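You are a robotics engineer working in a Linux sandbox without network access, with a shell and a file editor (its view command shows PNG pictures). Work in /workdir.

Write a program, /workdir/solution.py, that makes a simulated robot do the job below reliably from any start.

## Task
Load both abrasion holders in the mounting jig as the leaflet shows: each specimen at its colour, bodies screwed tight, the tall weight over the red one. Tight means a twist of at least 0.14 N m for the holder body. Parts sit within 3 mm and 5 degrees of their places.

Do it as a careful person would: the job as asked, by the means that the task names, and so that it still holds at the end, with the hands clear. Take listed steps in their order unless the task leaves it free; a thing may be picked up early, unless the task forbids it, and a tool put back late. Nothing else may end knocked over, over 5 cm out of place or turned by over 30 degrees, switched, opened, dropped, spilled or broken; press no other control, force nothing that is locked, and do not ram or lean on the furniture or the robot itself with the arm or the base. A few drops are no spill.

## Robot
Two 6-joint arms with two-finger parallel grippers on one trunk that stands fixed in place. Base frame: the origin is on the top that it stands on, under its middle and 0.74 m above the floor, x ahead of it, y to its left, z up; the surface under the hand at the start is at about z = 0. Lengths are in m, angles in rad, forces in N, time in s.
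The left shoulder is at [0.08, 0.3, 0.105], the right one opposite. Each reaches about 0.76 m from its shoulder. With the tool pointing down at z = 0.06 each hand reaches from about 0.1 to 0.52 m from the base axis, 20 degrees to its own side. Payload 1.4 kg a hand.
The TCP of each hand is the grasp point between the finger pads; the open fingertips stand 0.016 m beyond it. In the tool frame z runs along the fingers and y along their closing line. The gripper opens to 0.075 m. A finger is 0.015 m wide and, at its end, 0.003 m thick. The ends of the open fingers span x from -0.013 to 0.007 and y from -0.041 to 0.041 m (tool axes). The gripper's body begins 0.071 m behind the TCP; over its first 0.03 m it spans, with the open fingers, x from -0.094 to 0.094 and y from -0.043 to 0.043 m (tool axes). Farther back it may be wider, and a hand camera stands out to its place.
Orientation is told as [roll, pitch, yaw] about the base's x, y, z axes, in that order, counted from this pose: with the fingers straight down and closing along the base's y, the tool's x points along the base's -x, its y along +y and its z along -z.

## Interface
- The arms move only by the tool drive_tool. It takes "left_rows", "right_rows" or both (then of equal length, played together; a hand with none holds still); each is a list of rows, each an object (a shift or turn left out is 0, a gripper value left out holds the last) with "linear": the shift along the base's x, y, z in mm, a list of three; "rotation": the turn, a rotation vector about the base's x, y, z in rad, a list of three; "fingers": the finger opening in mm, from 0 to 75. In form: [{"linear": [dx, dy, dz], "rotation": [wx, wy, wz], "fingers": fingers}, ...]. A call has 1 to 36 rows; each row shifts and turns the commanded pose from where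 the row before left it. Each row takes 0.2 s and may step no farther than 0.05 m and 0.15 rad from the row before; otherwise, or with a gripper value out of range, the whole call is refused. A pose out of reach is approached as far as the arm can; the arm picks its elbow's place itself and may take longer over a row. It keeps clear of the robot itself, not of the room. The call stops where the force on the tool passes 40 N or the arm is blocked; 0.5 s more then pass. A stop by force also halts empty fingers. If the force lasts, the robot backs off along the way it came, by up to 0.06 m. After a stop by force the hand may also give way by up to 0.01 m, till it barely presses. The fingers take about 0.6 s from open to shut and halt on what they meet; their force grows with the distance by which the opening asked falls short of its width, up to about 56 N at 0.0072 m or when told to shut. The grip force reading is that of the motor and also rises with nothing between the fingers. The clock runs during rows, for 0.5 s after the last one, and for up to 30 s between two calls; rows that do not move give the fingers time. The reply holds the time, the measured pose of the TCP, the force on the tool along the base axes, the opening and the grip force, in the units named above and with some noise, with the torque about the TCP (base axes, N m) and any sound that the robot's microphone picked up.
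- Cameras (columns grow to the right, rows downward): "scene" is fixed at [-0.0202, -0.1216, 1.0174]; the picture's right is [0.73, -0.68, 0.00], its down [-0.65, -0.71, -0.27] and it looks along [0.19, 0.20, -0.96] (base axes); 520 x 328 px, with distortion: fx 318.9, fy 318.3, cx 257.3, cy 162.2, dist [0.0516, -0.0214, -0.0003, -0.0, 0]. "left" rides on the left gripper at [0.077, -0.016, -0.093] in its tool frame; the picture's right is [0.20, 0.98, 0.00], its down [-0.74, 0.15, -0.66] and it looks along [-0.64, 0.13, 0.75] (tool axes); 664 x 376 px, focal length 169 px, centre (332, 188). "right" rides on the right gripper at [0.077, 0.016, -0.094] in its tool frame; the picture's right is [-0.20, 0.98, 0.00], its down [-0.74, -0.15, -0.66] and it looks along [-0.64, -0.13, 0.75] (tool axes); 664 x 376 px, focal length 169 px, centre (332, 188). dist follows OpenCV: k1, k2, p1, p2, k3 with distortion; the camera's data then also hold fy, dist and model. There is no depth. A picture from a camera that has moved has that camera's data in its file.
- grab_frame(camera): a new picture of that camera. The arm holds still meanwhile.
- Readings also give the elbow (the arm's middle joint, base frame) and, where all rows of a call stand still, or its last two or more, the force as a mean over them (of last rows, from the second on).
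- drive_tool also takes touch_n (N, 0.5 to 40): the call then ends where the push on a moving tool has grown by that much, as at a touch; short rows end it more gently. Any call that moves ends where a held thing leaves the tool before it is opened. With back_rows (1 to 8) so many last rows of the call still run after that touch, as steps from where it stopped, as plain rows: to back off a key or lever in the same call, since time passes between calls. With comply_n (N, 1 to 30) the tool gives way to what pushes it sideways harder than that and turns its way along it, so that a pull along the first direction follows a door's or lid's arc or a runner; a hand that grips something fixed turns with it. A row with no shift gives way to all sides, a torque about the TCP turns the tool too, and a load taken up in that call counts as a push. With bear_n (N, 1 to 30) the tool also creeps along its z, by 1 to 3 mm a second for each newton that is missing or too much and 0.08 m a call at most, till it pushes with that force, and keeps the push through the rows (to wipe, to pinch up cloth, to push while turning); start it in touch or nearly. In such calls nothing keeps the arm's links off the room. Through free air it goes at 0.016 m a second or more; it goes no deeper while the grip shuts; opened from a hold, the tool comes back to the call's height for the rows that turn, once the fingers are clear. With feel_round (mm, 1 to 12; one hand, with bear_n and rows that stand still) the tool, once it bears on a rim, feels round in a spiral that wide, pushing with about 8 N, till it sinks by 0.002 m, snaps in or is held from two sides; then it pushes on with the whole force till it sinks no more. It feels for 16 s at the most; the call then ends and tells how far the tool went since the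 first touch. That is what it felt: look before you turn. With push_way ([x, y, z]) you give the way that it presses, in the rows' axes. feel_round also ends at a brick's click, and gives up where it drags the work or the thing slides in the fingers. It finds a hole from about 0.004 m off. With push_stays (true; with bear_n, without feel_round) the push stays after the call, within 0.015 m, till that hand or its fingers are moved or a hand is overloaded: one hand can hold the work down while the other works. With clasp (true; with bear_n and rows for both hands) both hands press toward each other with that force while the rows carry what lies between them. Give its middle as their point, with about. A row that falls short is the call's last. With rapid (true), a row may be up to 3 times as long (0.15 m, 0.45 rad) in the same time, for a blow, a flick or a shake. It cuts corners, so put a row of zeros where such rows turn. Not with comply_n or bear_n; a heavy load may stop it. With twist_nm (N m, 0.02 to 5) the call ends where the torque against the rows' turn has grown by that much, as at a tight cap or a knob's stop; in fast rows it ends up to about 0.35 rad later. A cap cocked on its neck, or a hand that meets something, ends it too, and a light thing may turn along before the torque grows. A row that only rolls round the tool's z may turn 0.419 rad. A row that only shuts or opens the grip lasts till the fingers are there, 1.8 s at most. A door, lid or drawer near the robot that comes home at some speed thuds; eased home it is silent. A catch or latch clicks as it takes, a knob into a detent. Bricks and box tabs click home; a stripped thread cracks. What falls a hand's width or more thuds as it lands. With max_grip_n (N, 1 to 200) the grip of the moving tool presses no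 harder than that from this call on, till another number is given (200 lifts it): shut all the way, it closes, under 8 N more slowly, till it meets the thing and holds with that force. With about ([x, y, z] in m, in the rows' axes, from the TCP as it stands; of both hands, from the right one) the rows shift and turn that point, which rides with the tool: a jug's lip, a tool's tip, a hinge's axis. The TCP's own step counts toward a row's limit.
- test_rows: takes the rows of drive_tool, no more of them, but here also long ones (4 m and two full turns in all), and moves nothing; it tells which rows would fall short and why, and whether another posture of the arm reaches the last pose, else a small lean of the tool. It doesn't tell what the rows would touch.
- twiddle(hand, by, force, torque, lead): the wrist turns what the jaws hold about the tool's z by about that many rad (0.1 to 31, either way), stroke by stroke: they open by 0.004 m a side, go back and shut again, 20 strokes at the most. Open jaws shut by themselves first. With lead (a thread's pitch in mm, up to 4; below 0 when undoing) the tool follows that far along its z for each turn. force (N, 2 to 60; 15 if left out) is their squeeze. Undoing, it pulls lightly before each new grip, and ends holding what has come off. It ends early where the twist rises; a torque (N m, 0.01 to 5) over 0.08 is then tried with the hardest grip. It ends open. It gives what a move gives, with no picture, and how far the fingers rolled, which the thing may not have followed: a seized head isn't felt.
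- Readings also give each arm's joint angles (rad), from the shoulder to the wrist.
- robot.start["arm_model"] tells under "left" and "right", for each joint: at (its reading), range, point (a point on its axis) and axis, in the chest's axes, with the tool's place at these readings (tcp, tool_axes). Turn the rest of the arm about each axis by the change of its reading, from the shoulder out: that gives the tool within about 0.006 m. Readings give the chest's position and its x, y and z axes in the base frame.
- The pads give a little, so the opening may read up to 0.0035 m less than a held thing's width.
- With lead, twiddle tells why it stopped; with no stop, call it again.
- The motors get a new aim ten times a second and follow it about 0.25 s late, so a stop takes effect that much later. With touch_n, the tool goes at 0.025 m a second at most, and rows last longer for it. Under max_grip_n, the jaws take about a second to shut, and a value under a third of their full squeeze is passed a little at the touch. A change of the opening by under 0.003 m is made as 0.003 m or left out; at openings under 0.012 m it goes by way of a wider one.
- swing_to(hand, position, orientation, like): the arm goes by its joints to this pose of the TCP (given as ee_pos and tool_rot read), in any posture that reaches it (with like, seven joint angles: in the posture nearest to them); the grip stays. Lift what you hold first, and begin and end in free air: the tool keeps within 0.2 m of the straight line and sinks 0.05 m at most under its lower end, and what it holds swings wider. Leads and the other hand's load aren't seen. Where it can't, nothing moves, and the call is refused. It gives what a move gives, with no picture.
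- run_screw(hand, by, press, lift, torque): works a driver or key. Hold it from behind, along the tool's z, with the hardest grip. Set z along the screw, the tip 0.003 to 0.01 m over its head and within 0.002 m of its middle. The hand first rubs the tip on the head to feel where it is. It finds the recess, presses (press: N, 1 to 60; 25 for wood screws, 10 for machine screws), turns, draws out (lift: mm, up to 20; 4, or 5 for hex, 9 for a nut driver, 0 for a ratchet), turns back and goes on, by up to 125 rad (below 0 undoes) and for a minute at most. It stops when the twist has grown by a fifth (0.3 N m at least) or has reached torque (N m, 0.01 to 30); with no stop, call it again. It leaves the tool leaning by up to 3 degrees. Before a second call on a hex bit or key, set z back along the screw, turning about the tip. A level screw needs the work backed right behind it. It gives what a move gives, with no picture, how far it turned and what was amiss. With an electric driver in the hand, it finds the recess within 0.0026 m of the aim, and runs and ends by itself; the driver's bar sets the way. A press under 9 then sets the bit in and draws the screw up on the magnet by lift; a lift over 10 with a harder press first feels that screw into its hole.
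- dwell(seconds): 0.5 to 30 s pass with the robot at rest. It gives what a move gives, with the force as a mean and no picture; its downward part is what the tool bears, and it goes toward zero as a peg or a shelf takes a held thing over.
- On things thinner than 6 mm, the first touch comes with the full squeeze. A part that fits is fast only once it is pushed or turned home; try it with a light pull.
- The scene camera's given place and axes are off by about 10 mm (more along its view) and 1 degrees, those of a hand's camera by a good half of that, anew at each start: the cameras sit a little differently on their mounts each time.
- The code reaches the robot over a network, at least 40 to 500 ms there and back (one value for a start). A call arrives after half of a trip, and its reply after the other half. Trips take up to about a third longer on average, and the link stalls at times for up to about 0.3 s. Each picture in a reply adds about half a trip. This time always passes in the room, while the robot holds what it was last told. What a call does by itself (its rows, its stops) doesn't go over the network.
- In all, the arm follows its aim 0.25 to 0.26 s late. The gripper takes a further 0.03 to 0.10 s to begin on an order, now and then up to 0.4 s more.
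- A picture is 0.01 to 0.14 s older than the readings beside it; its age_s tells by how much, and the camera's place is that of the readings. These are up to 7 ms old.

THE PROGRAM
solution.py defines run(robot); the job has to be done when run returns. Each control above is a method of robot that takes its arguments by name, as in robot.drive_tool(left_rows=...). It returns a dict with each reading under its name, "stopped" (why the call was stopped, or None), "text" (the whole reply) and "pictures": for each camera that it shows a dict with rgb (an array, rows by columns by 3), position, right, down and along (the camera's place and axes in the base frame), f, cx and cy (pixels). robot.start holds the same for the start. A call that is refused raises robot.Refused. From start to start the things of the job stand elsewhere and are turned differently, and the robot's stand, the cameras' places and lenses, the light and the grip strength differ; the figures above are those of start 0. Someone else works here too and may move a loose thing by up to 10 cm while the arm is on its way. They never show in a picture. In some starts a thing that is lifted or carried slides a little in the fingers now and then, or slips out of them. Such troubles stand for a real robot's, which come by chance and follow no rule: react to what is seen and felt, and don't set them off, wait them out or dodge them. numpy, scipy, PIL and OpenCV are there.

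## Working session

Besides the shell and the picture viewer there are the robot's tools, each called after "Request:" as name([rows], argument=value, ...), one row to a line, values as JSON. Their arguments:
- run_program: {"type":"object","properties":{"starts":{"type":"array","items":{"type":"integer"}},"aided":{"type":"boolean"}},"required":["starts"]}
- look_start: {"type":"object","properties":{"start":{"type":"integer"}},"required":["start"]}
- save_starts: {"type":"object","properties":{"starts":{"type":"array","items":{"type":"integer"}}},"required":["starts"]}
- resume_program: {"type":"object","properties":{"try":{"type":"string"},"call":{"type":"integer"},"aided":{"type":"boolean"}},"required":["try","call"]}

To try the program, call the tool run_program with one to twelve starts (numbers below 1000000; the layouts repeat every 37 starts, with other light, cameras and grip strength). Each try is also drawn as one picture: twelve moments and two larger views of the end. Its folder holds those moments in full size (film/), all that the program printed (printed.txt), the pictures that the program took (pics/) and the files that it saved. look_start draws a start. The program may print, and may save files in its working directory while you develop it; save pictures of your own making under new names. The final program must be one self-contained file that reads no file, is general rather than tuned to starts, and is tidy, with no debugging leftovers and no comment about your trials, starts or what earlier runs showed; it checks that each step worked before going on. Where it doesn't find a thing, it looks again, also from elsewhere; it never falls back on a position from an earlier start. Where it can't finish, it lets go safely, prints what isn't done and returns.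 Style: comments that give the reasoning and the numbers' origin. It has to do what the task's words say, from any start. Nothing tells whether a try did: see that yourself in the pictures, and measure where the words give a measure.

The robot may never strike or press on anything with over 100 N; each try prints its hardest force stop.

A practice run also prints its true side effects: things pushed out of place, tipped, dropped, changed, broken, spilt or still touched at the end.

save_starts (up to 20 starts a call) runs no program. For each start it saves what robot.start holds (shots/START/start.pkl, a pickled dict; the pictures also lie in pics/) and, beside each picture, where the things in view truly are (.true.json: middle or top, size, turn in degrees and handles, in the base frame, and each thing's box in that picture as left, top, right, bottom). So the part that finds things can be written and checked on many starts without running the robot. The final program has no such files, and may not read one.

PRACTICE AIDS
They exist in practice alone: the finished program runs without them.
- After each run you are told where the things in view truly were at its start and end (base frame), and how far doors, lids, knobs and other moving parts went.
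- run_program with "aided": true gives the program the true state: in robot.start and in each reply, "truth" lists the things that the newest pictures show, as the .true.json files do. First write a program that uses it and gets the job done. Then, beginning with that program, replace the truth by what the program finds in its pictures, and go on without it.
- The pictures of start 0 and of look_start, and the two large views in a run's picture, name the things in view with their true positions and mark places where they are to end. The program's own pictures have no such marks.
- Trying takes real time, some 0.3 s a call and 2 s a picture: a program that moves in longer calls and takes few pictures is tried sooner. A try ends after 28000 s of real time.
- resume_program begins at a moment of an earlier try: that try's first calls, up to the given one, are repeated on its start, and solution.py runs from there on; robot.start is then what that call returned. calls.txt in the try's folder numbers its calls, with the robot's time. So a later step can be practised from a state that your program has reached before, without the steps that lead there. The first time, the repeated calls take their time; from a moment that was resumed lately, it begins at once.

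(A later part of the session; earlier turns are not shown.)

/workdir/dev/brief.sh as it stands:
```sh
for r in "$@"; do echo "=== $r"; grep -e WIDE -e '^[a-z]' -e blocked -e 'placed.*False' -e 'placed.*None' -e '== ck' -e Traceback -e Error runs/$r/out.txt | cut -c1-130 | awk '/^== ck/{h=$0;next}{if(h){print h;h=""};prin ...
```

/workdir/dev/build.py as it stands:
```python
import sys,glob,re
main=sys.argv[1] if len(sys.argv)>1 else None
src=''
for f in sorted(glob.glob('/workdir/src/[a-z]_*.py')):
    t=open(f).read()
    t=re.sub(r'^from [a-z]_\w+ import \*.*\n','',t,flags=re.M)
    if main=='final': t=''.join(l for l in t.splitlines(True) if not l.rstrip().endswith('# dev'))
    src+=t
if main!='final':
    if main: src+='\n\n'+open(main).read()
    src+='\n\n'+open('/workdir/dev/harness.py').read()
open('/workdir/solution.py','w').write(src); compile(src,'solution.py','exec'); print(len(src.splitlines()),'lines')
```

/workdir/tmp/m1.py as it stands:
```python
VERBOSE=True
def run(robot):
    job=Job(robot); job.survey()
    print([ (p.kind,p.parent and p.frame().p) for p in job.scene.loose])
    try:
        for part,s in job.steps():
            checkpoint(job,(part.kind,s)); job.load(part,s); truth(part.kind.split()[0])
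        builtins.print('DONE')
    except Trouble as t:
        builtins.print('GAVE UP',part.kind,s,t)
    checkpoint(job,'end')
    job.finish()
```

```bash
cd /workdir && grep -n -v "^      fit" runs/040_start27/out.txt | sed -n 10,200p | cut -c1-150
```

```text
60:== ck 54 ('ring', 0)
61:  choose ring 0 left 0.945 take 0.686 tilt 0.36 0 0.008 None
68:      settle left [ 0.9  0.8 -2.8 -0.6 -0.5  2.7]
69:      settle left [ 0.3  0.5  0.7 -4.4 -6.7  0.8]
72:      settle left [ 0.3  0.8  1.1 -3.9 -7.2 -0.3]
75:   gripped ring 0.044 59.9
82:      settle left [1.3 2.8 6.6 5.5 1.5 4.9]
83:      settle left [ 0.8 -0.6  4.5 -4.8  8.1  0.6]
84:      settle left [ 0.4 -0.6  4.3 -5.2 10.  -0.2]
85:      settle left [-1.2  1.1 -1.   0.9 16.3 -1.4]
86:      settle left [-1.   1.3 -1.2  1.2 14.7 -0.7]
87:      settle left [ 0.   0.3 -0.7 -1.9 10.9 -0.6]
90:      settle left [-0.5 -0.1 -0.6 -1.4 13.  -2.2]
91:    dipped ring 7.468 [ 0.269 -0.19 ] [-0.014  0.004] [-2.6, 3.4, 0.7]
92:    wrung ring 4.181 [-0.851 -4.022] [-0.008  0.021] [2.8, -3.2, -0.6]
93:    blocked ring 4.656 [-0.914 -3.947] [-0.008  0.021] [2.8, -3.2, -0.6]
96:      settle left [-0.8  1.4 -0.  16.  10.7 -3.8]
97:      settle left [-0.6  1.3 -0.4 15.2  9.7 -3.8]
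98:      settle left [ 0.7 -1.  -0.6  5.8  4.4  0.7]
99:      settle left [ 0.4 -1.1 -0.8  5.3  6.2 -0.3]
100:      settle left [-1.   0.4 -1.3 13.1  9.4 -3.8]
101:      settle left [-0.4  0.8 -1.5 15.3  5.8 -7.2]
102:      settle left [-0.5  0.8 -1.6 14.5  6.8 -2.7]
105:      settle left [-1.3  0.9 -1.6 15.6  9.2 -3.4]
106:      settle left [-0.3  0.4 -1.4 14.2  4.9 -2.4]
109:      settle left [-0.5  0.3 -1.4 14.   5.7 -3.7]
110:    dipped ring 11.728 [-0.216  0.06 ] [-0.008  0.024] [-0.6, 0.8, 1.4]
111:    wrung ring 5.282 [-1.623 -0.523] [-0.     0.011] [3.7, -4.7, 1.4]
112:    blocked ring 5.115 [-1.607 -0.541] [-0.     0.011] [3.7, -4.7, 1.4]
115:      settle left [ 1.9 -0.5 -1.2  2.  -0.8  6. ]
116:      settle left [ 1.4  0.3 -2.5  3.5 -0.4  1.9]
117:      settle left [-0.8 -0.2 -2.7  0.   9.8 -2.9]
118:      settle left [-1.2  1.4 -2.9  6.6 10.4 -6.1]
119:      settle left [-0.   0.8 -2.4  4.8  5.3  0.4]
120:      settle left [ 0.2 -0.9 -1.9 -2.6  5.5  0. ]
121:      settle left [-1.1  1.7 -0.9  7.2  9.2 -6.2]
122:      settle left [-0.2  0.4 -0.5  2.7  5.8 -4.5]
125:      settle left [-1.   0.5 -0.7  2.6  8.  -4.8]
126:      settle left [-0.5  0.7 -0.7  2.9  5.3 -8.4]
127:      settle left [ 0.7 -1.2 -0.  -3.6  1.1 -7.7]
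128:      settle left [ 0.1  0.  -0.3 -1.8  0.9 -8.2]
131:      settle left [-0.3 -0.3 -0.2 -2.4  3.2 -8.8]
132:    dipped ring 4.127 [ 1.826 -3.02 ] [-0.006  0.007] [-0.7, 2.2, 5.6]
133:    wrung ring 3.742 [ 2.649 -6.924] [-0.017  0.034] [4.8, -6.7, 2.3]
134:    blocked ring 4.486 [ 2.588 -6.861] [-0.017  0.034] [4.8, -6.7, 2.3]
137:      settle left [0.3 1.1 0.4 9.8 4.2 2.3]
138:      settle left [ 0.6  1.  -0.   9.6  2.9  3. ]
139:      settle left [ 0.3  0.7 -0.5  9.4  3.8  1.5]
140:      settle left [ 0.   0.6 -1.   7.4  4.7  2.1]
143:      settle left [-0.7  0.6 -0.7  8.7  8.9 -0.1]
144:      settle left [-0.5  0.3 -2.3  7.7  7.8 -2.7]
147:      settle left [-1.2  0.4 -2.6  7.6 11.  -3.9]
148:      settle left [-0.4  0.6 -2.   8.8  6.6 -6.7]
149:      settle left [-0.4  0.6 -1.9  8.9  6.6 -7.1]
150:      settle left [ 0.1 -0.2 -1.2  7.4  5.7 -6.7]
153:      settle left [-0.6  0.1 -1.9  7.3  7.4 -7.5]
154:    dipped ring -0.232 [-0.525  0.751] [-0.001  0.   ] [-4.4, 8.2, 0.8]
157:    placed ring True -0.0 0.825
158:      TRUE holder ring {'centre': [0.207, -0.008, 0.008], 'yaw': -115.0, 'tilt': 0, 'foot_top_z': [0.0, 0.016]}
159:      TRUE holder ring {'centre': [0.34, -0.135, 0.02], 'yaw': -150.0, 'tilt': 0, 'foot_top_z': [0.012, 0.028]}
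160:== ck 137 ('ring', 1)
161:  choose ring 1 right 0.382 take 0.374 tilt 0.0 0 0.008 None
168:      settle right [-1.3 -1.2 -2.6 -3.  -1.9 -3.6]
169:      settle right [ 0.  -0.2 -0.1 -2.6 -2.5 12.3]
171:      settle right [-0.3  1.4  0.4  1.  -0.3  7.4]
172:      settle right [-0.6 -0.6  0.1 -3.6 -0.6  8.1]
174:   gripped ring 0.044 59.4
183:      settle right [-0.9  1.3  0.5  3.8  2.5 11.7]
184:      settle right [ 1.1  2.   1.4  3.6 -0.4  3.6]
185:      settle right [ 0.5  0.6  1.3 -3.7  1.1  0.3]
186:      settle right [ 0.2  0.6  1.3 -3.9  3.1  0.9]
190:      settle right [-0.2  0.8  1.5 -2.2  5.9  1.8]
191:      settle right [-0.8  0.1 -0.6 -5.2  9.   3.1]
192:      settle right [ 0.8 -0.4 -0.7 -7.2  2.2  8.1]
193:      settle right [  0.5  -0.1  -0.7 -10.1   2.1  -2.3]
197:      settle right [ 0.5 -0.1 -0.6 -7.9  4.1 -1.1]
198:    dipped ring 2.174 [-0.418  0.263] [-0.002 -0.008] [-1.9, 0.3, 2.0]
202:    placed ring True -0.0 0.283
203:      TRUE holder ring {'centre': [0.34, -0.245, 0.02], 'yaw': 150.0, 'tilt': 0, 'foot_top_z': [0.012, 0.028]}
204:      TRUE holder ring {'centre': [0.34, -0.135, 0.02], 'yaw': -150.0, 'tilt': 0, 'foot_top_z': [0.012, 0.028]}
205:== ck 175 ('specimen', 0)
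206:  choose specimen 0 right 0.872 take 0.756 tilt 0.24 0 0.008 None
213:      settle right [ 0.6  0.1  2.8  8.5 -7.2 -2.9]
214:      settle right [-0.7 -0.1 -6.4 -0.5  7.3 -1.3]
215:      settle right [0.8 0.5 4.1 4.5 0.8 8.7]
216:      settle right [ 1.8  1.8  3.   7.6 -1.6  7.8]
217:      settle right [ 1.5  1.9  2.6  8.4 -0.3  1.7]
218:      settle right [0.8 1.2 0.1 5.8 2.8 0.1]
219:      settle right [-1.  -0.8 -2.2 -3.   9.6  1.2]
220:      settle right [ 2.   2.8  4.1  9.4 -0.8  2.6]
221:      settle right [1.7 2.4 3.9 7.9 0.4 3.4]
222:      settle right [ 1.9  2.1  3.4  6.7 -0.7 11.5]
225:      settle right [-0.7  0.5 -0.7 -2.8  8.  11.6]
228:   gripped specimen 0.037 2.7
236:      settle right [ 0.2 -0.2 -0.8 -1.   1.6 -0. ]
240:    placed specimen True 2.0 0.0
243:    shown 1.0
244:      settle right [-1.2  1.  -6.6  3.  -3.2  5.1]
245:      settle right [ 0.2  0.1  0.7 -6.1 -2.9  1.3]
246:    tamped specimen 5.446
247:      TRUE blue specimen disc {'centre': [0.339, -0.135, 0.015], 'yaw': -105.0, 'tilt': 0, 'foot_top_z': [0.014, 0.016]}
248:      TRUE red specimen disc {'centre': [0.399, 0.021, 0.021], 'yaw': -79.0, 'tilt': 0, 'foot_top_z': [0.02, 0.022]}
249:      TRUE specimen board {'centre': [0.429, 0.027, 0.017], 'yaw': -79.0, 'tilt': 0, 'foot_top_z': [0.0, 0.034]}
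250:== ck 216 ('specimen', 1)
251:  choose specimen 1 right 0.669 take 0.64 tilt 0.12 0 0.008 None
258:      settle right [ 2.3  1.6 -0.8  5.5 -8.2 -1.7]
259:      settle right [ 0.4 -0.2 -0.3 -0.4 -0.6 -6.4]
262:      settle right [ 1.   0.7  0.5  2.8 -2.8 -7.7]
263:      settle right [-0.6 -0.4  0.3  1.   3.4 -5.5]
266:   gripped specimen 0.037 3.5
276:      settle right [-2.7  0.  -1.2 -1.   8.5  4. ]
277:      settle right [ 0.2  0.5 -1.3  2.7 -1.  16.8]
278:      settle right [  1.7   2.4  -1.5   7.8  -8.3 -23.5]
279:      settle right [ 0.5 -0.9 -2.  -6.7 -1.  12.7]
280:      settle right [-0.2 -0.1 -0.6 -4.  -0.  -8.5]
284:      settle right [ -0.3   0.1  -0.5  -4.3   1.9 -10. ]
288:    placed specimen True 2.0 0.0
291:    shown 1.0
292:      settle right [ -0.1  -0.4  -7.1  -2.9 -12.1   4.7]
293:      settle right [-1.2 -0.4 -2.2 -4.2 -0.9  1.2]
294:    tamped specimen 5.515
295:      TRUE blue specimen disc {'centre': [0.339, -0.135, 0.015], 'yaw': -105.0, 'tilt': 0, 'foot_top_z': [0.014, 0.016]}
296:      TRUE red specimen disc {'centre': [0.341, -0.245, 0.015], 'yaw': -119.0, 'tilt': 0, 'foot_top_z': [0.014, 0.016]}
297:      TRUE specimen board {'centre': [0.429, 0.027, 0.017], 'yaw': -79.0, 'tilt': 0, 'foot_top_z': [0.0, 0.034]}
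298:== ck 253 ('foam', 0)
299:  choose foam 0 left 1.097 take 0.837 tilt 0.36 0 0.008 None
309:      settle left [-0.7 -0.  -1.6 -2.9 -1.6 -0.8]
310:      settle left [-0.5  0.2 -0.7 -1.9 -4.9 -8. ]
314:      settle left [-1.   0.  -0.4 -1.8 -2.3 -8.8]
317:   gripped foam 0.033 2.3
327:      settle left [ 1.  -1.1  1.4  3.9  4.7  2.2]
328:      settle left [ 0.8 -1.1  2.3  3.6  3.4  3.6]
329:      settle left [-1.9  2.5 -3.3 19.  13.9  3.4]
330:      settle left [ 0.2 -0.2 -2.1  9.4  4.8 -4.1]
331:      settle left [ 0.6 -1.  -1.8  5.3  2.2 -4.1]
332:      settle left [-0.2 -0.9 -1.1  6.1  2.8 -4.5]
333:      settle left [  0.5  -1.    2.6   1.8  -3.4 -13.7]
334:      settle left [ -1.3   1.6   1.2  13.8   4.3 -15.3]
335:      settle left [ -0.8   1.6   1.2  15.1   1.3 -24. ]
336:      settle left [  0.8  -1.3   1.8   3.8  -4.4 -19.2]
337:foam: the left hand doesn't get to where it should be
343:      settle left [-1.4 -1.5  2.5 -8.9 -0.2 -7.8]
344:      settle left [-0.4 -1.2  0.6 -1.5 -0.5 -5.2]
345:      settle left [ 0.5  0.2  0.3  7.8 -1.  32.1]
346:      settle left [-0.1  0.3  0.2  7.8  3.2 44.2]
349:      settle left [-1.   0.4  0.1  8.6  5.3 44.2]
350:      settle left [-0.4 -1.   0.4  3.2 -0.2  5.1]
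351:      settle left [-0.2 -0.3  0.2  7.7  1.7 28.9]
354:      settle left [-0.6  0.   0.  10.5  3.8 29.2]
355:      settle left [ 0.3 -0.1 -0.1 10.2 -1.8 16.7]
358:      settle left [-0.   0.1 -0.2 12.  -0.4 17.4]
361:    placed foam True 4.0 0.0
364:    shown 0.0
365:      settle left [  2.1  -3.1   1.9 -24.8 -17.5  -3.6]
366:      settle left [ -1.5   2.   -3.5  -1.2  -4.2 -29.3]
367:      settle left [  0.3  -1.3   4.7 -14.5 -11.5 -40.3]
368:      settle left [  1.3  -2.8   4.3 -19.6 -15.2 -39.6]
369:      settle left [  0.9  -1.4   1.9 -15.9 -13.3 -21.3]
370:    tamped foam 9.723
371:      TRUE foam disc {'centre': [0.339, -0.134, 0.017], 'yaw': -136.0, 'tilt': 0, 'foot_top_z': [0.016, 0.019]}
372:      TRUE foam disc {'centre': [0.458, 0.033, 0.022], 'yaw': -79.0, 'tilt': 0, 'foot_top_z': [0.02, 0.023]}
373:== ck 317 ('foam', 1)
374:  choose foam 1 right 2.005 take 1.881 tilt -0.24 0 0.008 None
384:      settle right [-1.4  1.  -3.9 -2.8  3.7  4.8]
385:      settle right [-0.2  0.3  1.5 -3.2 -5.3 -3.2]
386:      settle right [-0.8  0.4  1.3  3.6  4.6 -3.2]
389:      settle right [-2.   1.6  1.5  8.   7.4 -4. ]
390:      settle right [ 0.4  1.1 -0.   3.2 -4.1 -2.4]
393:   gripped foam 0.035 1.0
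402:      settle right [ -2.5   0.9  -1.4 -20.6  30.6   9.2]
403:      settle right [ -1.6  -0.8  -0.  -11.3  32.   40.9]
404:      settle right [ -1.1  -0.3   0.9 -11.3  24.5  34.3]
405:      settle right [ -1.1  -0.4   1.  -11.2  24.5  34.4]
406:      settle right [ 0.4 -0.   0.1 -9.5 17.6 33.7]
409:      settle right [  0.7   0.4   0.2 -16.6  28.6  34. ]
410:      settle right [  0.1   0.5   0.  -13.3  24.1  -9.6]
411:      settle right [  0.4   0.7  -0.2 -10.7  23.1  -9.9]
412:      settle right [-0.2  0.3  0.3 -7.8 29.1  0.1]
413:      settle right [ 0.  -0.1  0.3 -4.  30.8 11.6]
414:      settle right [-0.1  0.   0.4 -3.8 30.9 10.4]
415:      settle right [-0.1 -0.1  0.4 -3.7 30.8 11.3]
418:      settle right [-0.3  0.2  0.4 -7.8 37.9 11.3]
419:      settle right [  -0.3    1.     0.7   -3.8   13.5 -137.1]
420:      settle right [   0.9    0.8    1.9   -1.7    1.8 -137.6]
421:      settle right [   1.     0.5    1.2    0.1    4.2 -130.1]
422:      settle right [   0.5    0.2    1.2   -1.     8.2 -128.4]
423:      settle right [   0.5   -0.3    0.7   -1.6   10.3 -125.6]
424:      settle right [   0.4   -0.5    0.7   -4.5    8.9 -129.5]
427:      settle right [   0.6    0.1    0.5   -8.9   14.4 -131.1]
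428:      settle right [   0.2   -0.8    0.7  -10.1   14.2 -135.8]
429:      settle right [  -0.4   -0.2    0.5   -1.3   22.1 -126.3]
```

```bash
cd /workdir && python dev/build.py tmp/m1.py
```

```text
2185 lines
```

Request:
run_program(starts=[30,31,33,34,36,49], aided=true)

```text
start 30: the program ran to its end; ended at 1528 s after 842 calls; force stops 0; side effects: none; picture: runs/041_start30/film.png
truly, at the start (base frame, m): holder ring middle [0.216, 0.046, 0.008], turned 99.0 degrees; blue specimen disc middle [0.333, 0.303, 0.021], turned -63.0 degrees; foam disc middle [0.386, 0.331, 0.022], turned -63.0 degrees; holder insert middle [0.292, -0.291, 0.01], turned -41.0 degrees; holder spindle middle [0.389, 0.195, 0.058], turned -63.0 degrees; low loading weight middle [0.314, -0.17, 0.01], turned -53.0 degrees; holder ring middle [0.199, 0.22, 0.008], turned 161.0 degrees; red specimen disc middle [0.361, 0.25, 0.021], turned -63.0 degrees; foam disc middle [0.414, 0.278, 0.022], turned -63.0 degrees; holder insert middle [0.418, -0.407, 0.01], turned 148.0 degrees; holder spindle middle [0.443, 0.223, 0.058], turned -63.0 degrees; tall loading weight middle [0.467, -0.203, 0.016], turned 158.0 degrees; holder body middle [0.596, -0.264, 0.024], turned 68.0 degrees; holder body middle [0.127, 0.036, 0.024], turned 159.0 degrees; specimen board middle [0.387, 0.264, 0.017], turned -63.0 degrees; leaflet middle [0.622, 0.026, 0.133], turned -91.0 degrees
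truly, at the end (base frame, m): holder ring middle [0.34, -0.045, 0.02], turned 28.0 degrees; holder spindle middle [0.34, -0.045, 0.094], turned -56.0 degrees; low loading weight middle [0.34, 0.065, 0.11], turned -37.0 degrees; holder ring middle [0.34, 0.065, 0.02], turned 88.0 degrees; holder spindle middle [0.34, 0.065, 0.094], turned -89.0 degrees; tall loading weight middle [0.34, -0.045, 0.116], turned -171.0 degrees; holder body middle [0.34, -0.045, 0.045], turned 68.0 degrees; holder body middle [0.34, 0.065, 0.044], turned -148.0 degrees; specimen board middle [0.388, 0.265, 0.017], turned -62.0 degrees
DONE
calls 842 pictures 207 real 1809s cpu 110s

start 31: the program ran to its end; ended at 1017 s after 723 calls; force stops 0; side effects: none; picture: runs/041_start31/film.png
truly, at the start (base frame, m): holder ring middle [0.237, 0.025, 0.008], turned 109.0 degrees; blue specimen disc middle [0.273, 0.333, 0.021], turned -85.0 degrees; foam disc middle [0.333, 0.338, 0.022], turned -85.0 degrees; holder insert middle [0.435, 0.056, 0.01], turned 164.0 degrees; holder spindle middle [0.284, 0.211, 0.058], turned -85.0 degrees; low loading weight middle [0.343, -0.197, 0.01], turned -117.0 degrees; holder ring middle [0.135, 0.188, 0.008], turned 41.0 degrees; red specimen disc middle [0.279, 0.273, 0.021], turned -85.0 degrees; foam disc middle [0.338, 0.279, 0.022], turned -85.0 degrees; holder insert middle [0.258, -0.36, 0.01], turned -92.0 degrees; holder spindle middle [0.344, 0.217, 0.058], turned -85.0 degrees; tall loading weight middle [0.253, -0.234, 0.016], turned 67.0 degrees; holder body middle [0.333, -0.371, 0.024], turned -139.0 degrees; holder body middle [0.445, -0.102, 0.024], turned -41.0 degrees; specimen board middle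 [0.309, 0.276, 0.017], turned -85.0 degrees; leaflet middle [0.629, 0.01, 0.133], turned -90.0 degrees
truly, at the end (base frame, m): holder ring middle [0.34, -0.045, 0.02], turned 148.0 degrees; holder spindle middle [0.34, -0.045, 0.094], turned -120.0 degrees; low loading weight middle [0.34, 0.065, 0.111], turned -73.0 degrees; holder ring middle [0.34, 0.065, 0.02], turned -32.0 degrees; holder spindle middle [0.34, 0.065, 0.094], turned -119.0 degrees; tall loading weight middle [0.34, -0.045, 0.116], turned 97.0 degrees; holder body middle [0.34, -0.045, 0.045], turned -110.0 degrees; holder body middle [0.34, 0.065, 0.045], turned -26.0 degrees; specimen board middle [0.309, 0.276, 0.017], turned -84.0 degrees
DONE
calls 723 pictures 184 real 1274s cpu 69s

start 33: the program ran to its end; ended at 1505 s after 809 calls; force stops 0; side effects: none; picture: runs/041_start33/film.png
truly, at the start (base frame, m): holder ring middle [0.433, 0.389, 0.008], turned -79.0 degrees; blue specimen disc middle [0.368, 0.277, 0.021], turned -83.0 degrees; foam disc middle [0.427, 0.285, 0.022], turned -83.0 degrees; holder insert middle [0.214, -0.172, 0.01], turned -131.0 degrees; holder spindle middle [0.383, 0.157, 0.058], turned -83.0 degrees; low loading weight middle [0.368, -0.148, 0.01], turned -55.0 degrees; holder ring middle [0.156, 0.052, 0.008], turned 127.0 degrees; red specimen disc middle [0.375, 0.218, 0.021], turned -83.0 degrees; foam disc middle [0.435, 0.226, 0.022], turned -83.0 degrees; holder insert middle [0.496, -0.32, 0.01], turned 27.0 degrees; holder spindle middle [0.443, 0.164, 0.058], turned -83.0 degrees; tall loading weight middle [0.356, -0.247, 0.016], turned 158.0 degrees; holder body middle [0.448, 0.023, 0.024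], turned 97.0 degrees; holder body middle [0.22, -0.315, 0.024], turned -113.0 degrees; specimen board middle [0.405, 0.222, 0.017], turned -83.0 degrees; leaflet middle [0.629, 0.01, 0.133], turned -90.0 degrees
truly, at the end (base frame, m): holder ring middle [0.34, -0.045, 0.02], turned -152.0 degrees; holder spindle middle [0.34, -0.045, 0.094], turned -89.0 degrees; low loading weight middle [0.34, 0.065, 0.111], turned -25.0 degrees; holder ring middle [0.34, 0.065, 0.02], turned 148.0 degrees; holder spindle middle [0.34, 0.065, 0.094], turned -89.0 degrees; tall loading weight middle [0.34, -0.046, 0.116], turned -172.0 degrees; holder body middle [0.34, 0.065, 0.045], turned 83.0 degrees; holder body middle [0.34, -0.045, 0.045], turned -24.0 degrees; specimen board middle [0.405, 0.222, 0.017], turned -83.0 degrees
DONE
calls 809 pictures 194 real 1733s cpu 73s

start 34: the program ran to its end; ended at 1414 s after 742 calls; force stops 0; side effects: none; picture: runs/041_start34/film.png
truly, at the start (base frame, m): holder ring middle [0.129, 0.117, 0.008], turned 35.0 degrees; blue specimen disc middle [0.358, 0.266, 0.021], turned -93.0 degrees; foam disc middle [0.418, 0.263, 0.022], turned -93.0 degrees; holder insert middle [0.398, -0.015, 0.01], turned 101.0 degrees; holder spindle middle [0.352, 0.144, 0.058], turned -93.0 degrees; low loading weight middle [0.405, -0.173, 0.01], turned -143.0 degrees; holder ring middle [0.267, 0.251, 0.008], turned 143.0 degrees; red specimen disc middle [0.356, 0.206, 0.021], turned -93.0 degrees; foam disc middle [0.415, 0.203, 0.022], turned -93.0 degrees; holder insert middle [0.408, -0.089, 0.01], turned 33.0 degrees; holder spindle middle [0.412, 0.141, 0.058], turned -93.0 degrees; tall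 loading weight middle [0.479, -0.314, 0.016], turned -116.0 degrees; holder body middle [0.246, -0.345, 0.024], turned -103.0 degrees; holder body middle [0.172, -0.009, 0.024], turned -36.0 degrees; specimen board middle [0.385, 0.205, 0.017], turned -93.0 degrees; leaflet middle [0.571, -0.046, 0.133], turned -90.0 degrees
truly, at the end (base frame, m): holder ring middle [0.29, -0.095, 0.02], turned 28.0 degrees; holder spindle middle [0.29, 0.015, 0.094], turned -150.0 degrees; low loading weight middle [0.29, 0.015, 0.111], turned -113.0 degrees; holder ring middle [0.29, 0.015, 0.02], turned 88.0 degrees; holder spindle middle [0.29, -0.095, 0.094], turned -136.0 degrees; tall loading weight middle [0.29, -0.095, 0.116], turned 4.0 degrees; holder body middle [0.29, -0.095, 0.045], turned -25.0 degrees; holder body middle [0.29, 0.015, 0.045], turned -14.0 degrees; specimen board middle [0.386, 0.204, 0.017], turned -93.0 degrees
DONE
calls 742 pictures 187 real 1788s cpu 68s

start 36: the program ran to its end; ended at 1068 s after 686 calls; force stops 0; side effects: none; picture: runs/041_start36/film.png
truly, at the start (base frame, m): holder ring middle [0.192, 0.084, 0.008], turned -137.0 degrees; blue specimen disc middle [0.32, 0.222, 0.021], turned -107.0 degrees; foam disc middle [0.378, 0.205, 0.022], turned -107.0 degrees; holder insert middle [0.24, -0.417, 0.01], turned -32.0 degrees; holder spindle middle [0.286, 0.105, 0.058], turned -107.0 degrees; low loading weight middle [0.337, -0.308, 0.01], turned -76.0 degrees; holder ring middle [0.515, 0.286, 0.008], turned 128.0 degrees; red specimen disc middle [0.303, 0.165, 0.021], turned -107.0 degrees; foam disc middle [0.361, 0.147, 0.022], turned -107.0 degrees; holder insert middle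 [0.413, -0.009, 0.01], turned 180.0 degrees; holder spindle middle [0.343, 0.088, 0.058], turned -107.0 degrees; tall loading weight middle [0.534, -0.376, 0.016], turned 42.0 degrees; holder body middle [0.217, -0.12, 0.024], turned 27.0 degrees; holder body middle [0.397, -0.39, 0.024], turned 13.0 degrees; specimen board middle [0.332, 0.156, 0.017], turned -107.0 degrees; leaflet middle [0.574, -0.027, 0.133], turned -83.0 degrees
truly, at the end (base frame, m): holder ring middle [0.34, -0.145, 0.02], turned 148.0 degrees; holder insert middle [0.34, -0.145, 0.029], turned 26.0 degrees; holder spindle middle [0.34, -0.035, 0.094], turned -135.0 degrees; low loading weight middle [0.34, -0.035, 0.111], turned -31.0 degrees; holder ring middle [0.34, -0.035, 0.02], turned 88.0 degrees; foam disc middle [0.34, -0.144, 0.017], turned -76.0 degrees; holder insert middle [0.34, -0.035, 0.029], turned 135.0 degrees; holder spindle middle [0.34, -0.145, 0.094], turned -135.0 degrees; tall loading weight middle [0.34, -0.145, 0.116], turned 87.0 degrees; holder body middle [0.34, -0.035, 0.045], turned 11.0 degrees; holder body middle [0.34, -0.145, 0.045], turned 60.0 degrees; specimen board middle [0.332, 0.156, 0.017], turned -107.0 degrees
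DONE
calls 686 pictures 178 real 1336s cpu 69s

start 49: the program ran to its end; ended at 1165 s after 743 calls; force stops 0; side effects: none; picture: runs/041_start49/film.png
truly, at the start (base frame, m): blue specimen disc middle [0.4, 0.192, 0.021], turned -100.0 degrees; foam disc middle [0.459, 0.182, 0.022], turned -100.0 degrees; holder insert middle [0.279, -0.333, 0.01], turned 156.0 degrees; holder spindle middle [0.378, 0.072, 0.058], turned -100.0 degrees; low loading weight middle [0.446, -0.184, 0.01], turned 159.0 degrees; holder ring middle [0.294, 0.345, 0.008], turned 149.0 degrees; red specimen disc middle [0.389, 0.133, 0.021], turned -100.0 degrees; foam disc middle [0.448, 0.123, 0.022], turned -100.0 degrees; holder insert middle [0.319, -0.264, 0.01], turned -144.0 degrees; holder spindle middle [0.437, 0.062, 0.058], turned -100.0 degrees; tall loading weight middle [0.237, -0.147, 0.016], turned -167.0 degrees; holder body middle [0.166, -0.026, 0.024], turned -147.0 degrees; holder body middle [0.414, -0.393, 0.024], turned -174.0 degrees; specimen board middle [0.419, 0.128, 0.017], turned -100.0 degrees; leaflet middle [0.618, -0.095, 0.133], turned -90.0 degrees
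truly, at the end (base frame, m): holder ring middle [0.34, -0.145, 0.02], turned -92.0 degrees; holder spindle middle [0.34, -0.035, 0.094], turned -119.0 degrees; low loading weight middle [0.34, -0.035, 0.111], turned -172.0 degrees; holder ring middle [0.34, -0.035, 0.02], turned 88.0 degrees; holder spindle middle [0.34, -0.145, 0.094], turned -105.0 degrees; tall loading weight middle [0.34, -0.145, 0.116], turned -153.0 degrees; holder body middle [0.34, -0.035, 0.045], turned -165.0 degrees; holder body middle [0.34, -0.145, 0.045], turned -130.0 degrees
DONE
calls 743 pictures 184 real 1412s cpu 78s
```

```bash
cd /workdir && cp -r src tmp/src_041 && N=24 sh dev/brief.sh 041_start30 041_start31 041_start33 041_start34 041_start36 041_start49
```

```text
=== 041_start30
== ck 83 ('ring', 1)
ring: the right arm was stopped: stopped in row 5 (right hand): the held thing left the tool; the commanded pose is now the measur
    blocked ring 4.783 [-0.997  2.976] [-0.011  0.006] [-5.2, 6.2, 0.8]
== ck 178 ('specimen', 0)
      WIDE 0 ring 1.05 102 1.3
specimen: the left hand doesn't get to where it should be
      WIDE 0 specimen 1.07 40 1.5
== ck 306 ('foam', 1)
foam: the foam isn't seen between the fingers
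      WIDE 0 foam 0.89 35 1.6
== ck 395 ('insert', 1)
      WIDE 0 ring 1.27 95 1.4
== ck 441 ('body', 0)
      WIDE 0 ring 1.01 51 1.2
== ck 698 ('spindle', 1)
spindle: the spindle has slipped out of the fingers
    blocked spindle 55.916 [ 0.107 -0.534] [-0.002  0.004] [-4.1, 6.2, 1.2]
== ck 804 ('tall weight', 1)
      WIDE 0 tall weight 0.96 63 2.1
=== 041_start31
=== 041_start33
== ck 233 ('foam', 0)
      WIDE 0 ring 1.14 78 1.0
== ck 323 ('insert', 0)
    placed insert False 6.5 0.0
=== 041_start34
== ck 352 ('body', 0)
      WIDE 0 ring 1.06 67 1.6
    blocked body 15.786 [0.936 1.542] [-0.009  0.009] [5.1, -6.0, 4.9]
== ck 479 ('body', 1)
      WIDE 0 ring 1.15 54 1.5
    blocked body 15.752 [-1.865  2.773] [-0.012 -0.012] [3.4, 4.8, 5.5]
    blocked body 15.717 [-1.251  2.556] [-0.017 -0.009] [3.3, 2.2, 3.3]
=== 041_start36
== ck 296 ('insert', 1)
      WIDE 0 ring 1.27 96 1.4
=== 041_start49
== ck 284 ('insert', 0)
      WIDE 0 ring 1.15 97 1.3
== ck 359 ('body', 0)
      WIDE 0 ring 1.31 44 1.1
== ck 683 ('low weight', 0)
      WIDE 0 board 1.14 91 0.9
```

```bash
cd /workdir && grep -n -v "^      fit" runs/041_start30/out.txt | awk '/ck 83 /,/ck 226 /' | cut -c1-150 | head -90; echo ......; grep -n "" runs/041_start30/out.txt | awk '/ck 306 /,/ck 3[5-9][0-9] /' | cut -c1-150 | head -90; echo ....; grep -n -v "^      fit" runs/041_start30/out.txt | awk '/ck 698 /,/weight/' | cut -c1-150 | head -70
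```

```text
89:== ck 83 ('ring', 1)
90:  choose ring 1 right 0.429 take 0.417 tilt 0.0 0 0.008 None
98:      settle right [-1.5  0.8 -3.   1.2  3.8  3.5]
99:      settle right [-0.   0.   1.  -7.9 -4.2  3.7]
102:      settle right [ 0.1  0.3  1.4 -6.5 -4.3  4.8]
103:      settle right [ 0.1  0.3  1.4 -6.7 -4.2  5.3]
104:      settle right [-0.4  0.4  1.3 -6.8 -4.1  7.1]
107:   gripped ring 0.044 54.5
110:ring: the right arm was stopped: stopped in row 5 (right hand): the held thing left the tool; the commanded pose is now the measured one
117:   fallen ring 1.21 [0.216 0.052 0.001] 0
118:   fallen ring 0.82 [ 0.338 -0.041  0.012] 0
119:  choose ring 1 left 0.617 take 0.584 tilt 0.12 0 0.008 None
127:      settle left [-0.5  0.3 -2.5  1.   1.8  1.1]
128:      settle left [ 0.1  0.3 -0.6 -3.4 -1.3 -3.8]
131:      settle left [ 0.   0.2 -0.4 -2.  -0.  -3.6]
134:   gripped ring 0.044 55.1
141:      settle left [4.  1.9 6.6 7.8 8.  3. ]
142:      settle left [-0.2  2.8  2.6 17.5 17.  -1.1]
143:      settle left [-0.3  2.1  2.2 15.1 17.3 -2.9]
144:      settle left [-0.5  1.7  1.9 13.2 17.8  1.3]
145:      settle left [-0.3  1.2  0.7 11.2 16.2  3.5]
146:      settle left [-0.   0.5 -1.9 10.  16.3  3.3]
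149:      settle left [ 0.1  0.8 -1.7 13.2 16.   3.3]
150:      settle left [-0.1  0.2 -0.7 11.4 18.1  2.5]
153:      settle left [-0.4  0.3 -1.2 12.4 20.1  2.5]
154:    dipped ring 4.656 [-0.675  1.983] [-0.02   0.007] [-3.6, 3.5, 2.8]
155:    wrung ring 4.462 [-0.948  2.934] [-0.011  0.006] [-5.2, 6.2, 0.8]
156:    blocked ring 4.783 [-0.997  2.976] [-0.011  0.006] [-5.2, 6.2, 0.8]
159:      settle left [-0.5 -1.5 -3.1 -0.4  2.8 -5.1]
160:      settle left [-1.5  1.3 -2.9 11.   4.3  1.8]
161:      settle left [-1.2  1.2 -2.7 11.   3.5 -0.1]
162:      settle left [-0.6  0.7 -2.4  8.1  1.1 -4.3]
163:      settle left [ -0.4   0.8  -2.1   8.2   0.4 -10. ]
164:      settle left [ 1.7 -2.1  4.  -1.  -7.6 -8.5]
165:      settle left [-0.3 -0.8  2.8  5.5 -2.7 -4.6]
168:      settle left [ 0.1 -0.6  3.5  9.5 -1.7 -3. ]
169:      settle left [-1.8  1.8 -2.3 17.2  5.2 -7.7]
170:      settle left [-1.   0.5 -0.2 14.4  3.7 -1.4]
171:      settle left [-0.8  0.5  0.2 15.   3.4 -1.7]
172:      settle left [ 0.9 -0.6  0.9 12.6 -3.5 -5. ]
173:      settle left [-0.6  0.5  0.9 16.4  1.6  2.4]
174:      settle left [-0.1  0.5  1.  17.1 -0.6  2.1]
177:      settle left [-0.5  0.9  0.3 19.4 -0.1  2.1]
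178:      settle left [-0.2  0.2  0.6 16.9 -0.8  2.6]
181:      settle left [-0.3  0.5  0.4 18.7 -0.5  2.5]
182:    dipped ring -0.357 [-1.078  0.831] [0.01 0.01] [-4.2, 4.7, 1.8]
185:    placed ring True 0.0 0.879
186:      TRUE holder ring {'centre': [0.34, -0.045, 0.02], 'yaw': 30.0, 'tilt': 0, 'foot_top_z': [0.012, 0.028]}
187:      TRUE holder ring {'centre': [0.34, 0.065, 0.02], 'yaw': 91.0, 'tilt': 0, 'foot_top_z': [0.012, 0.028]}
188:== ck 178 ('specimen', 0)
189:  choose specimen 0 left 0.571 take 0.57 tilt 0.0 0 0.008 None
196:      settle left [-1.7 -0.2 -2.2 -0.9 -1.8 -0.5]
197:      settle left [-0.2 -0.8 -0.6 -0.5 -4.2 -4.8]
200:      settle left [-0.3 -0.7 -0.6  0.7 -3.1 -3.1]
203:   gripped specimen 0.037 6.5
210:      WIDE 0 ring 1.05 102 1.3
214:      settle left [ 2.9 -2.4 -0.7 -1.5 -3.4 -1. ]
215:      settle left [ 1.5 -1.2  1.  -0.1  0.4 -4.4]
216:      settle left [ 1.5 -1.3  1.1 -0.1  0.3 -4.3]
217:      settle left [ 1.5 -1.2  1.2  0.3  0.8 -4.2]
218:      settle left [ 1.4 -1.3  1.3 -0.9  1.9 -4.4]
219:      settle left [ 1.4 -1.3  1.3 -0.9  1.9 -4.4]
220:      settle left [ 1.4 -1.3  1.3 -0.9  1.9 -4.4]
221:      settle left [ 1.4 -1.3  1.3 -0.9  1.9 -4.4]
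222:      settle left [ 1.4 -1.3  1.3 -0.9  1.9 -4.4]
223:      settle left [ 1.5 -1.3  1.3 -1.   1.8 -4.4]
224:specimen: the left hand doesn't get to where it should be
228:      WIDE 0 specimen 1.07 40 1.5
233:      settle left [ 1.7  5.3 -1.5  6.8  6.3 -9.3]
234:      settle left [ 0.6  0.8 -1.1  5.6  6.4 83. ]
235:      settle left [ 0.4  0.6 -1.1  4.6  7.1 84.7]
236:      settle left [ 0.2  0.4 -1.   4.4  6.5 83.3]
240:      settle left [ 0.6  0.3 -0.8  6.6  4.5 84.1]
241:      settle left [-0.1  1.1 -0.8  0.1  8.5 49.1]
242:      settle left [ 0.5 -0.2  0.8  3.8  5.2 82.8]
243:      settle left [ 0.2  0.2  0.9 -2.4  8.4 52.5]
247:      settle left [ 0.2  0.   1.  -1.6  9.3 52.9]
251:    placed specimen True 2.0 0.0
254:    shown 1.0
255:      settle left [  1.3  -0.  -10.6  -3.5 -10.3   0.2]
256:      settle left [-0.4  0.4 -3.1  0.6  2.3 20.8]
257:      settle left [-0.3  0.2  0.5  1.4  3.3 20.9]
258:    tamped specimen 6.967
259:      TRUE blue specimen disc {'centre': [0.34, 0.065, 0.015], 'yaw': -95.0, 'tilt': 0, 'foot_top_z': [0.014, 0.016]}
260:      TRUE red specimen disc {'centre': [0.361, 0.25, 0.021], 'yaw': -63.0, 'tilt': 0, 'foot_top_z': [0.02, 0.022]}
261:      TRUE specimen board {'centre': [0.387, 0.264, 0.017], 'yaw': -63.0, 'tilt': 0, 'foot_top_z': [0.0, 0.034]}
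262:== ck 236 ('specimen', 1)
263:  choose specimen 1 left 1.035 take 1.004 tilt 0.12 0 0.008 None
270:      settle left [ 1.2  0.4 -0.7 -0.2 -5.1  4.2]
271:      settle left [-0.8  0.2 -0.2 -1.8  2.   3.2]
......
347:== ck 306 ('foam', 1)
348:  choose foam 1 left 1.046 take 1.015 tilt 0.12 0 0.008 None
349:      fit board 0.94 126 2.3
350:      fit foam 1.34 55 1.0
351:      fit board 1.01 123 1.3
352:      fit foam 1.28 54 1.8
353:      fit board 0.95 125 1.9
354:      fit foam 1.19 54 1.2
355:      settle left [-0.4  0.3 -4.  -1.3  6.4  2.6]
356:      settle left [ 0.3  0.   0.5 -2.9 -6.2 -5.2]
357:      fit board 1.02 120 2.4
358:      fit foam 1.16 54 2.3
359:      settle left [ 0.8  0.5  0.6 -3.4 -6.5 -2.2]
360:      fit board 1.03 122 0.6
361:      fit foam 1.16 54 1.7
362:   gripped foam 0.034 2.0
363:      fit board 1.04 115 1.0
364:      fit foam 0.74 37 1.5
365:      fit jig 1.16 178 0.9
366:      fit foam 0.32 35 2.4
367:      fit ring 0.94 92 1.5
368:      fit jig 1.16 190 2.0
369:      fit foam 0.57 35 4.0
370:      settle left [-0.4 -0.3  1.3 -1.  -0.4 -1. ]
371:foam: the foam isn't seen between the fingers
372:      fit jig 1.18 146 1.5
373:      fit foam 0.46 35 3.0
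374:      WIDE 0 foam 0.89 35 1.6
375:      fit ring 0.87 77 1.1
376:      fit jig 1.16 140 1.8
377:      fit foam 0.80 35 1.0
378:      settle left [-2.6  3.6 -6.6 27.1 11.9 -0.5]
379:      settle left [  1.2  -1.    0.7  -3.8 -10.2   2.3]
380:      settle left [ 0.8 -0.8  0.6 -3.3 -8.5  6.7]
381:      settle left [ 0.6 -0.9  0.9 -3.6 -8.5 10.2]
382:      settle left [-0.4  0.4  0.8 -0.1 -6.1 14. ]
383:      settle left [  0.2   1.1   1.2   1.3  -3.2 -16.9]
384:      settle left [ -0.5   1.2   1.   -1.    4.9 -53.2]
385:      settle left [ -0.3   0.6   2.2  -2.7   4.1 -49.7]
386:      fit jig 1.17 142 1.6
387:      fit foam 1.07 35 1.3
388:      settle left [ -0.6   1.4   2.5  11.4   6.6 -48.4]
389:      settle left [ -0.9  -0.3   1.6   4.9   7.7 -33.8]
390:      settle left [ -0.5  -0.7   1.5   3.3   9.4 -52.8]
391:      settle left [ -0.5  -0.9   1.4   3.2   7.2 -37.7]
392:      settle left [ -0.3  -0.8   1.4   4.5   3.1 -16.6]
393:      settle left [-0.2 -0.3  1.4  7.4 -0.6  6.3]
394:      fit jig 1.18 146 2.0
395:      fit foam 1.10 35 1.0
396:      settle left [-0.1 -0.4  1.8 14.7 -2.   8.2]
397:      fit jig 1.11 160 3.6
398:      fit ring 1.07 104 4.0
399:    placed foam True 4.0 0.0
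400:      fit jig 1.09 141 1.7
401:    shown 0.0
402:      settle left [ 1.9  3.8 -6.3  5.5 -8.1  6.4]
403:      settle left [-1.7  3.6 -3.7  2.6  9.   1.7]
404:      settle left [-1.4  1.2 -0.5 -6.  10.3 16.2]
405:    tamped foam 9.637
406:      TRUE foam disc {'centre': [0.339, 0.065, 0.017], 'yaw': -122.0, 'tilt': 0, 'foot_top_z': [0.016, 0.019]}
407:      TRUE foam disc {'centre': [0.339, -0.045, 0.017], 'yaw': 143.0, 'tilt': 0, 'foot_top_z': [0.016, 0.019]}
408:== ck 359 ('insert', 0)
....
669:== ck 698 ('spindle', 1)
670:  choose spindle 1 left 0.655 take 0.451 tilt 0.24 0 0.008 None
680:      settle left [-0.2  0.7 -3.8 -1.3  5.7  4.3]
681:      settle left [-1.   1.1 -1.1 -1.3  5.7  4.5]
682:      settle left [ 2.2 -0.4  1.8 -7.2 -3.3  1.1]
683:      settle left [  2.6  -1.    1.2 -10.6  -5.5   4. ]
684:      settle left [ 1.1  0.6  0.7 -8.8  1.8 -0.6]
685:      settle left [-0.2  2.4  0.7  1.2  6.   3. ]
686:      settle left [-0.7  1.4  0.6  1.5  6.3  0.7]
690:      settle left [-0.8  1.8  0.8  2.2  6.1  1.1]
691:      settle left [ 0.6 -0.5  1.1 -4.4  1.4 -0.6]
695:   gripped spindle 0.017 55.0
696:spindle: the spindle has slipped out of the fingers
704:   fallen spindle 1.0 [0.39  0.196 0.011] 0
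705:  choose spindle 1 left 0.705 take 0.496 tilt 0.24 0 0.008 None
715:      settle left [-1.2  0.3 -3.6  1.1  5.6  1.1]
716:      settle left [-1.1 -0.1 -0.8 -0.4  7.1 -0.5]
720:      settle left [-0.7  0.  -1.   1.2  5.4  1.8]
724:   gripped spindle 0.017 55.7
733:      settle left [-0.7 -0.3  4.7 -1.5  2.4  0.6]
734:      settle left [ 0.5 -0.7  2.1 -0.1  0.2 28.5]
735:      settle left [  0.9   1.    1.7   6.6  -3.7 -87.7]
736:      settle left [ -0.7  -0.6   1.7  -0.5   4.2 -63.7]
737:      settle left [ -0.3   0.2  -2.7   2.3   1.5 -79.1]
740:      settle left [ -0.1   0.3  -2.8   3.7   0.3 -78.3]
741:    dipped spindle 55.315 [ 0.18  -0.575] [-0.001  0.003] [-4.1, 6.2, 1.2]
742:    blocked spindle 55.916 [ 0.107 -0.534] [-0.002  0.004] [-4.1, 6.2, 1.2]
745:      settle left [-1.  -0.1  0.8 22.2 26.7 -5.1]
746:      settle left [ -0.9   0.5  -5.3   0.7   7.2 -12.6]
747:      settle left [ -0.2   0.1  -3.2   0.1   4.9 -21.4]
748:      settle left [ -0.2   0.2  -2.8  -0.7   4.1 -21.6]
751:      settle left [ -0.5   0.3  -2.9   2.3   6.  -20.7]
752:    dipped spindle 51.06 [-1.765  1.753] [ 0.008 -0.011] [-4.6, 5.2, -2.7]
753:    dipped spindle 38.254 [-2.525  1.793] [ 0.008 -0.006] [-3.9, 4.6, 1.7]
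756:    placed spindle True 34.324 0.208
757:      TRUE holder spindle {'centre': [0.34, -0.045, 0.094], 'yaw': -55.0, 'tilt': 0, 'foot_top_z': [0.047, 0.142]}
758:      TRUE holder spindle {'centre': [0.34, 0.065, 0.094], 'yaw': -90.0, 'tilt': 0, 'foot_top_z': [0.046, 0.141]}
759:== ck 775 ('low weight', 0)
```

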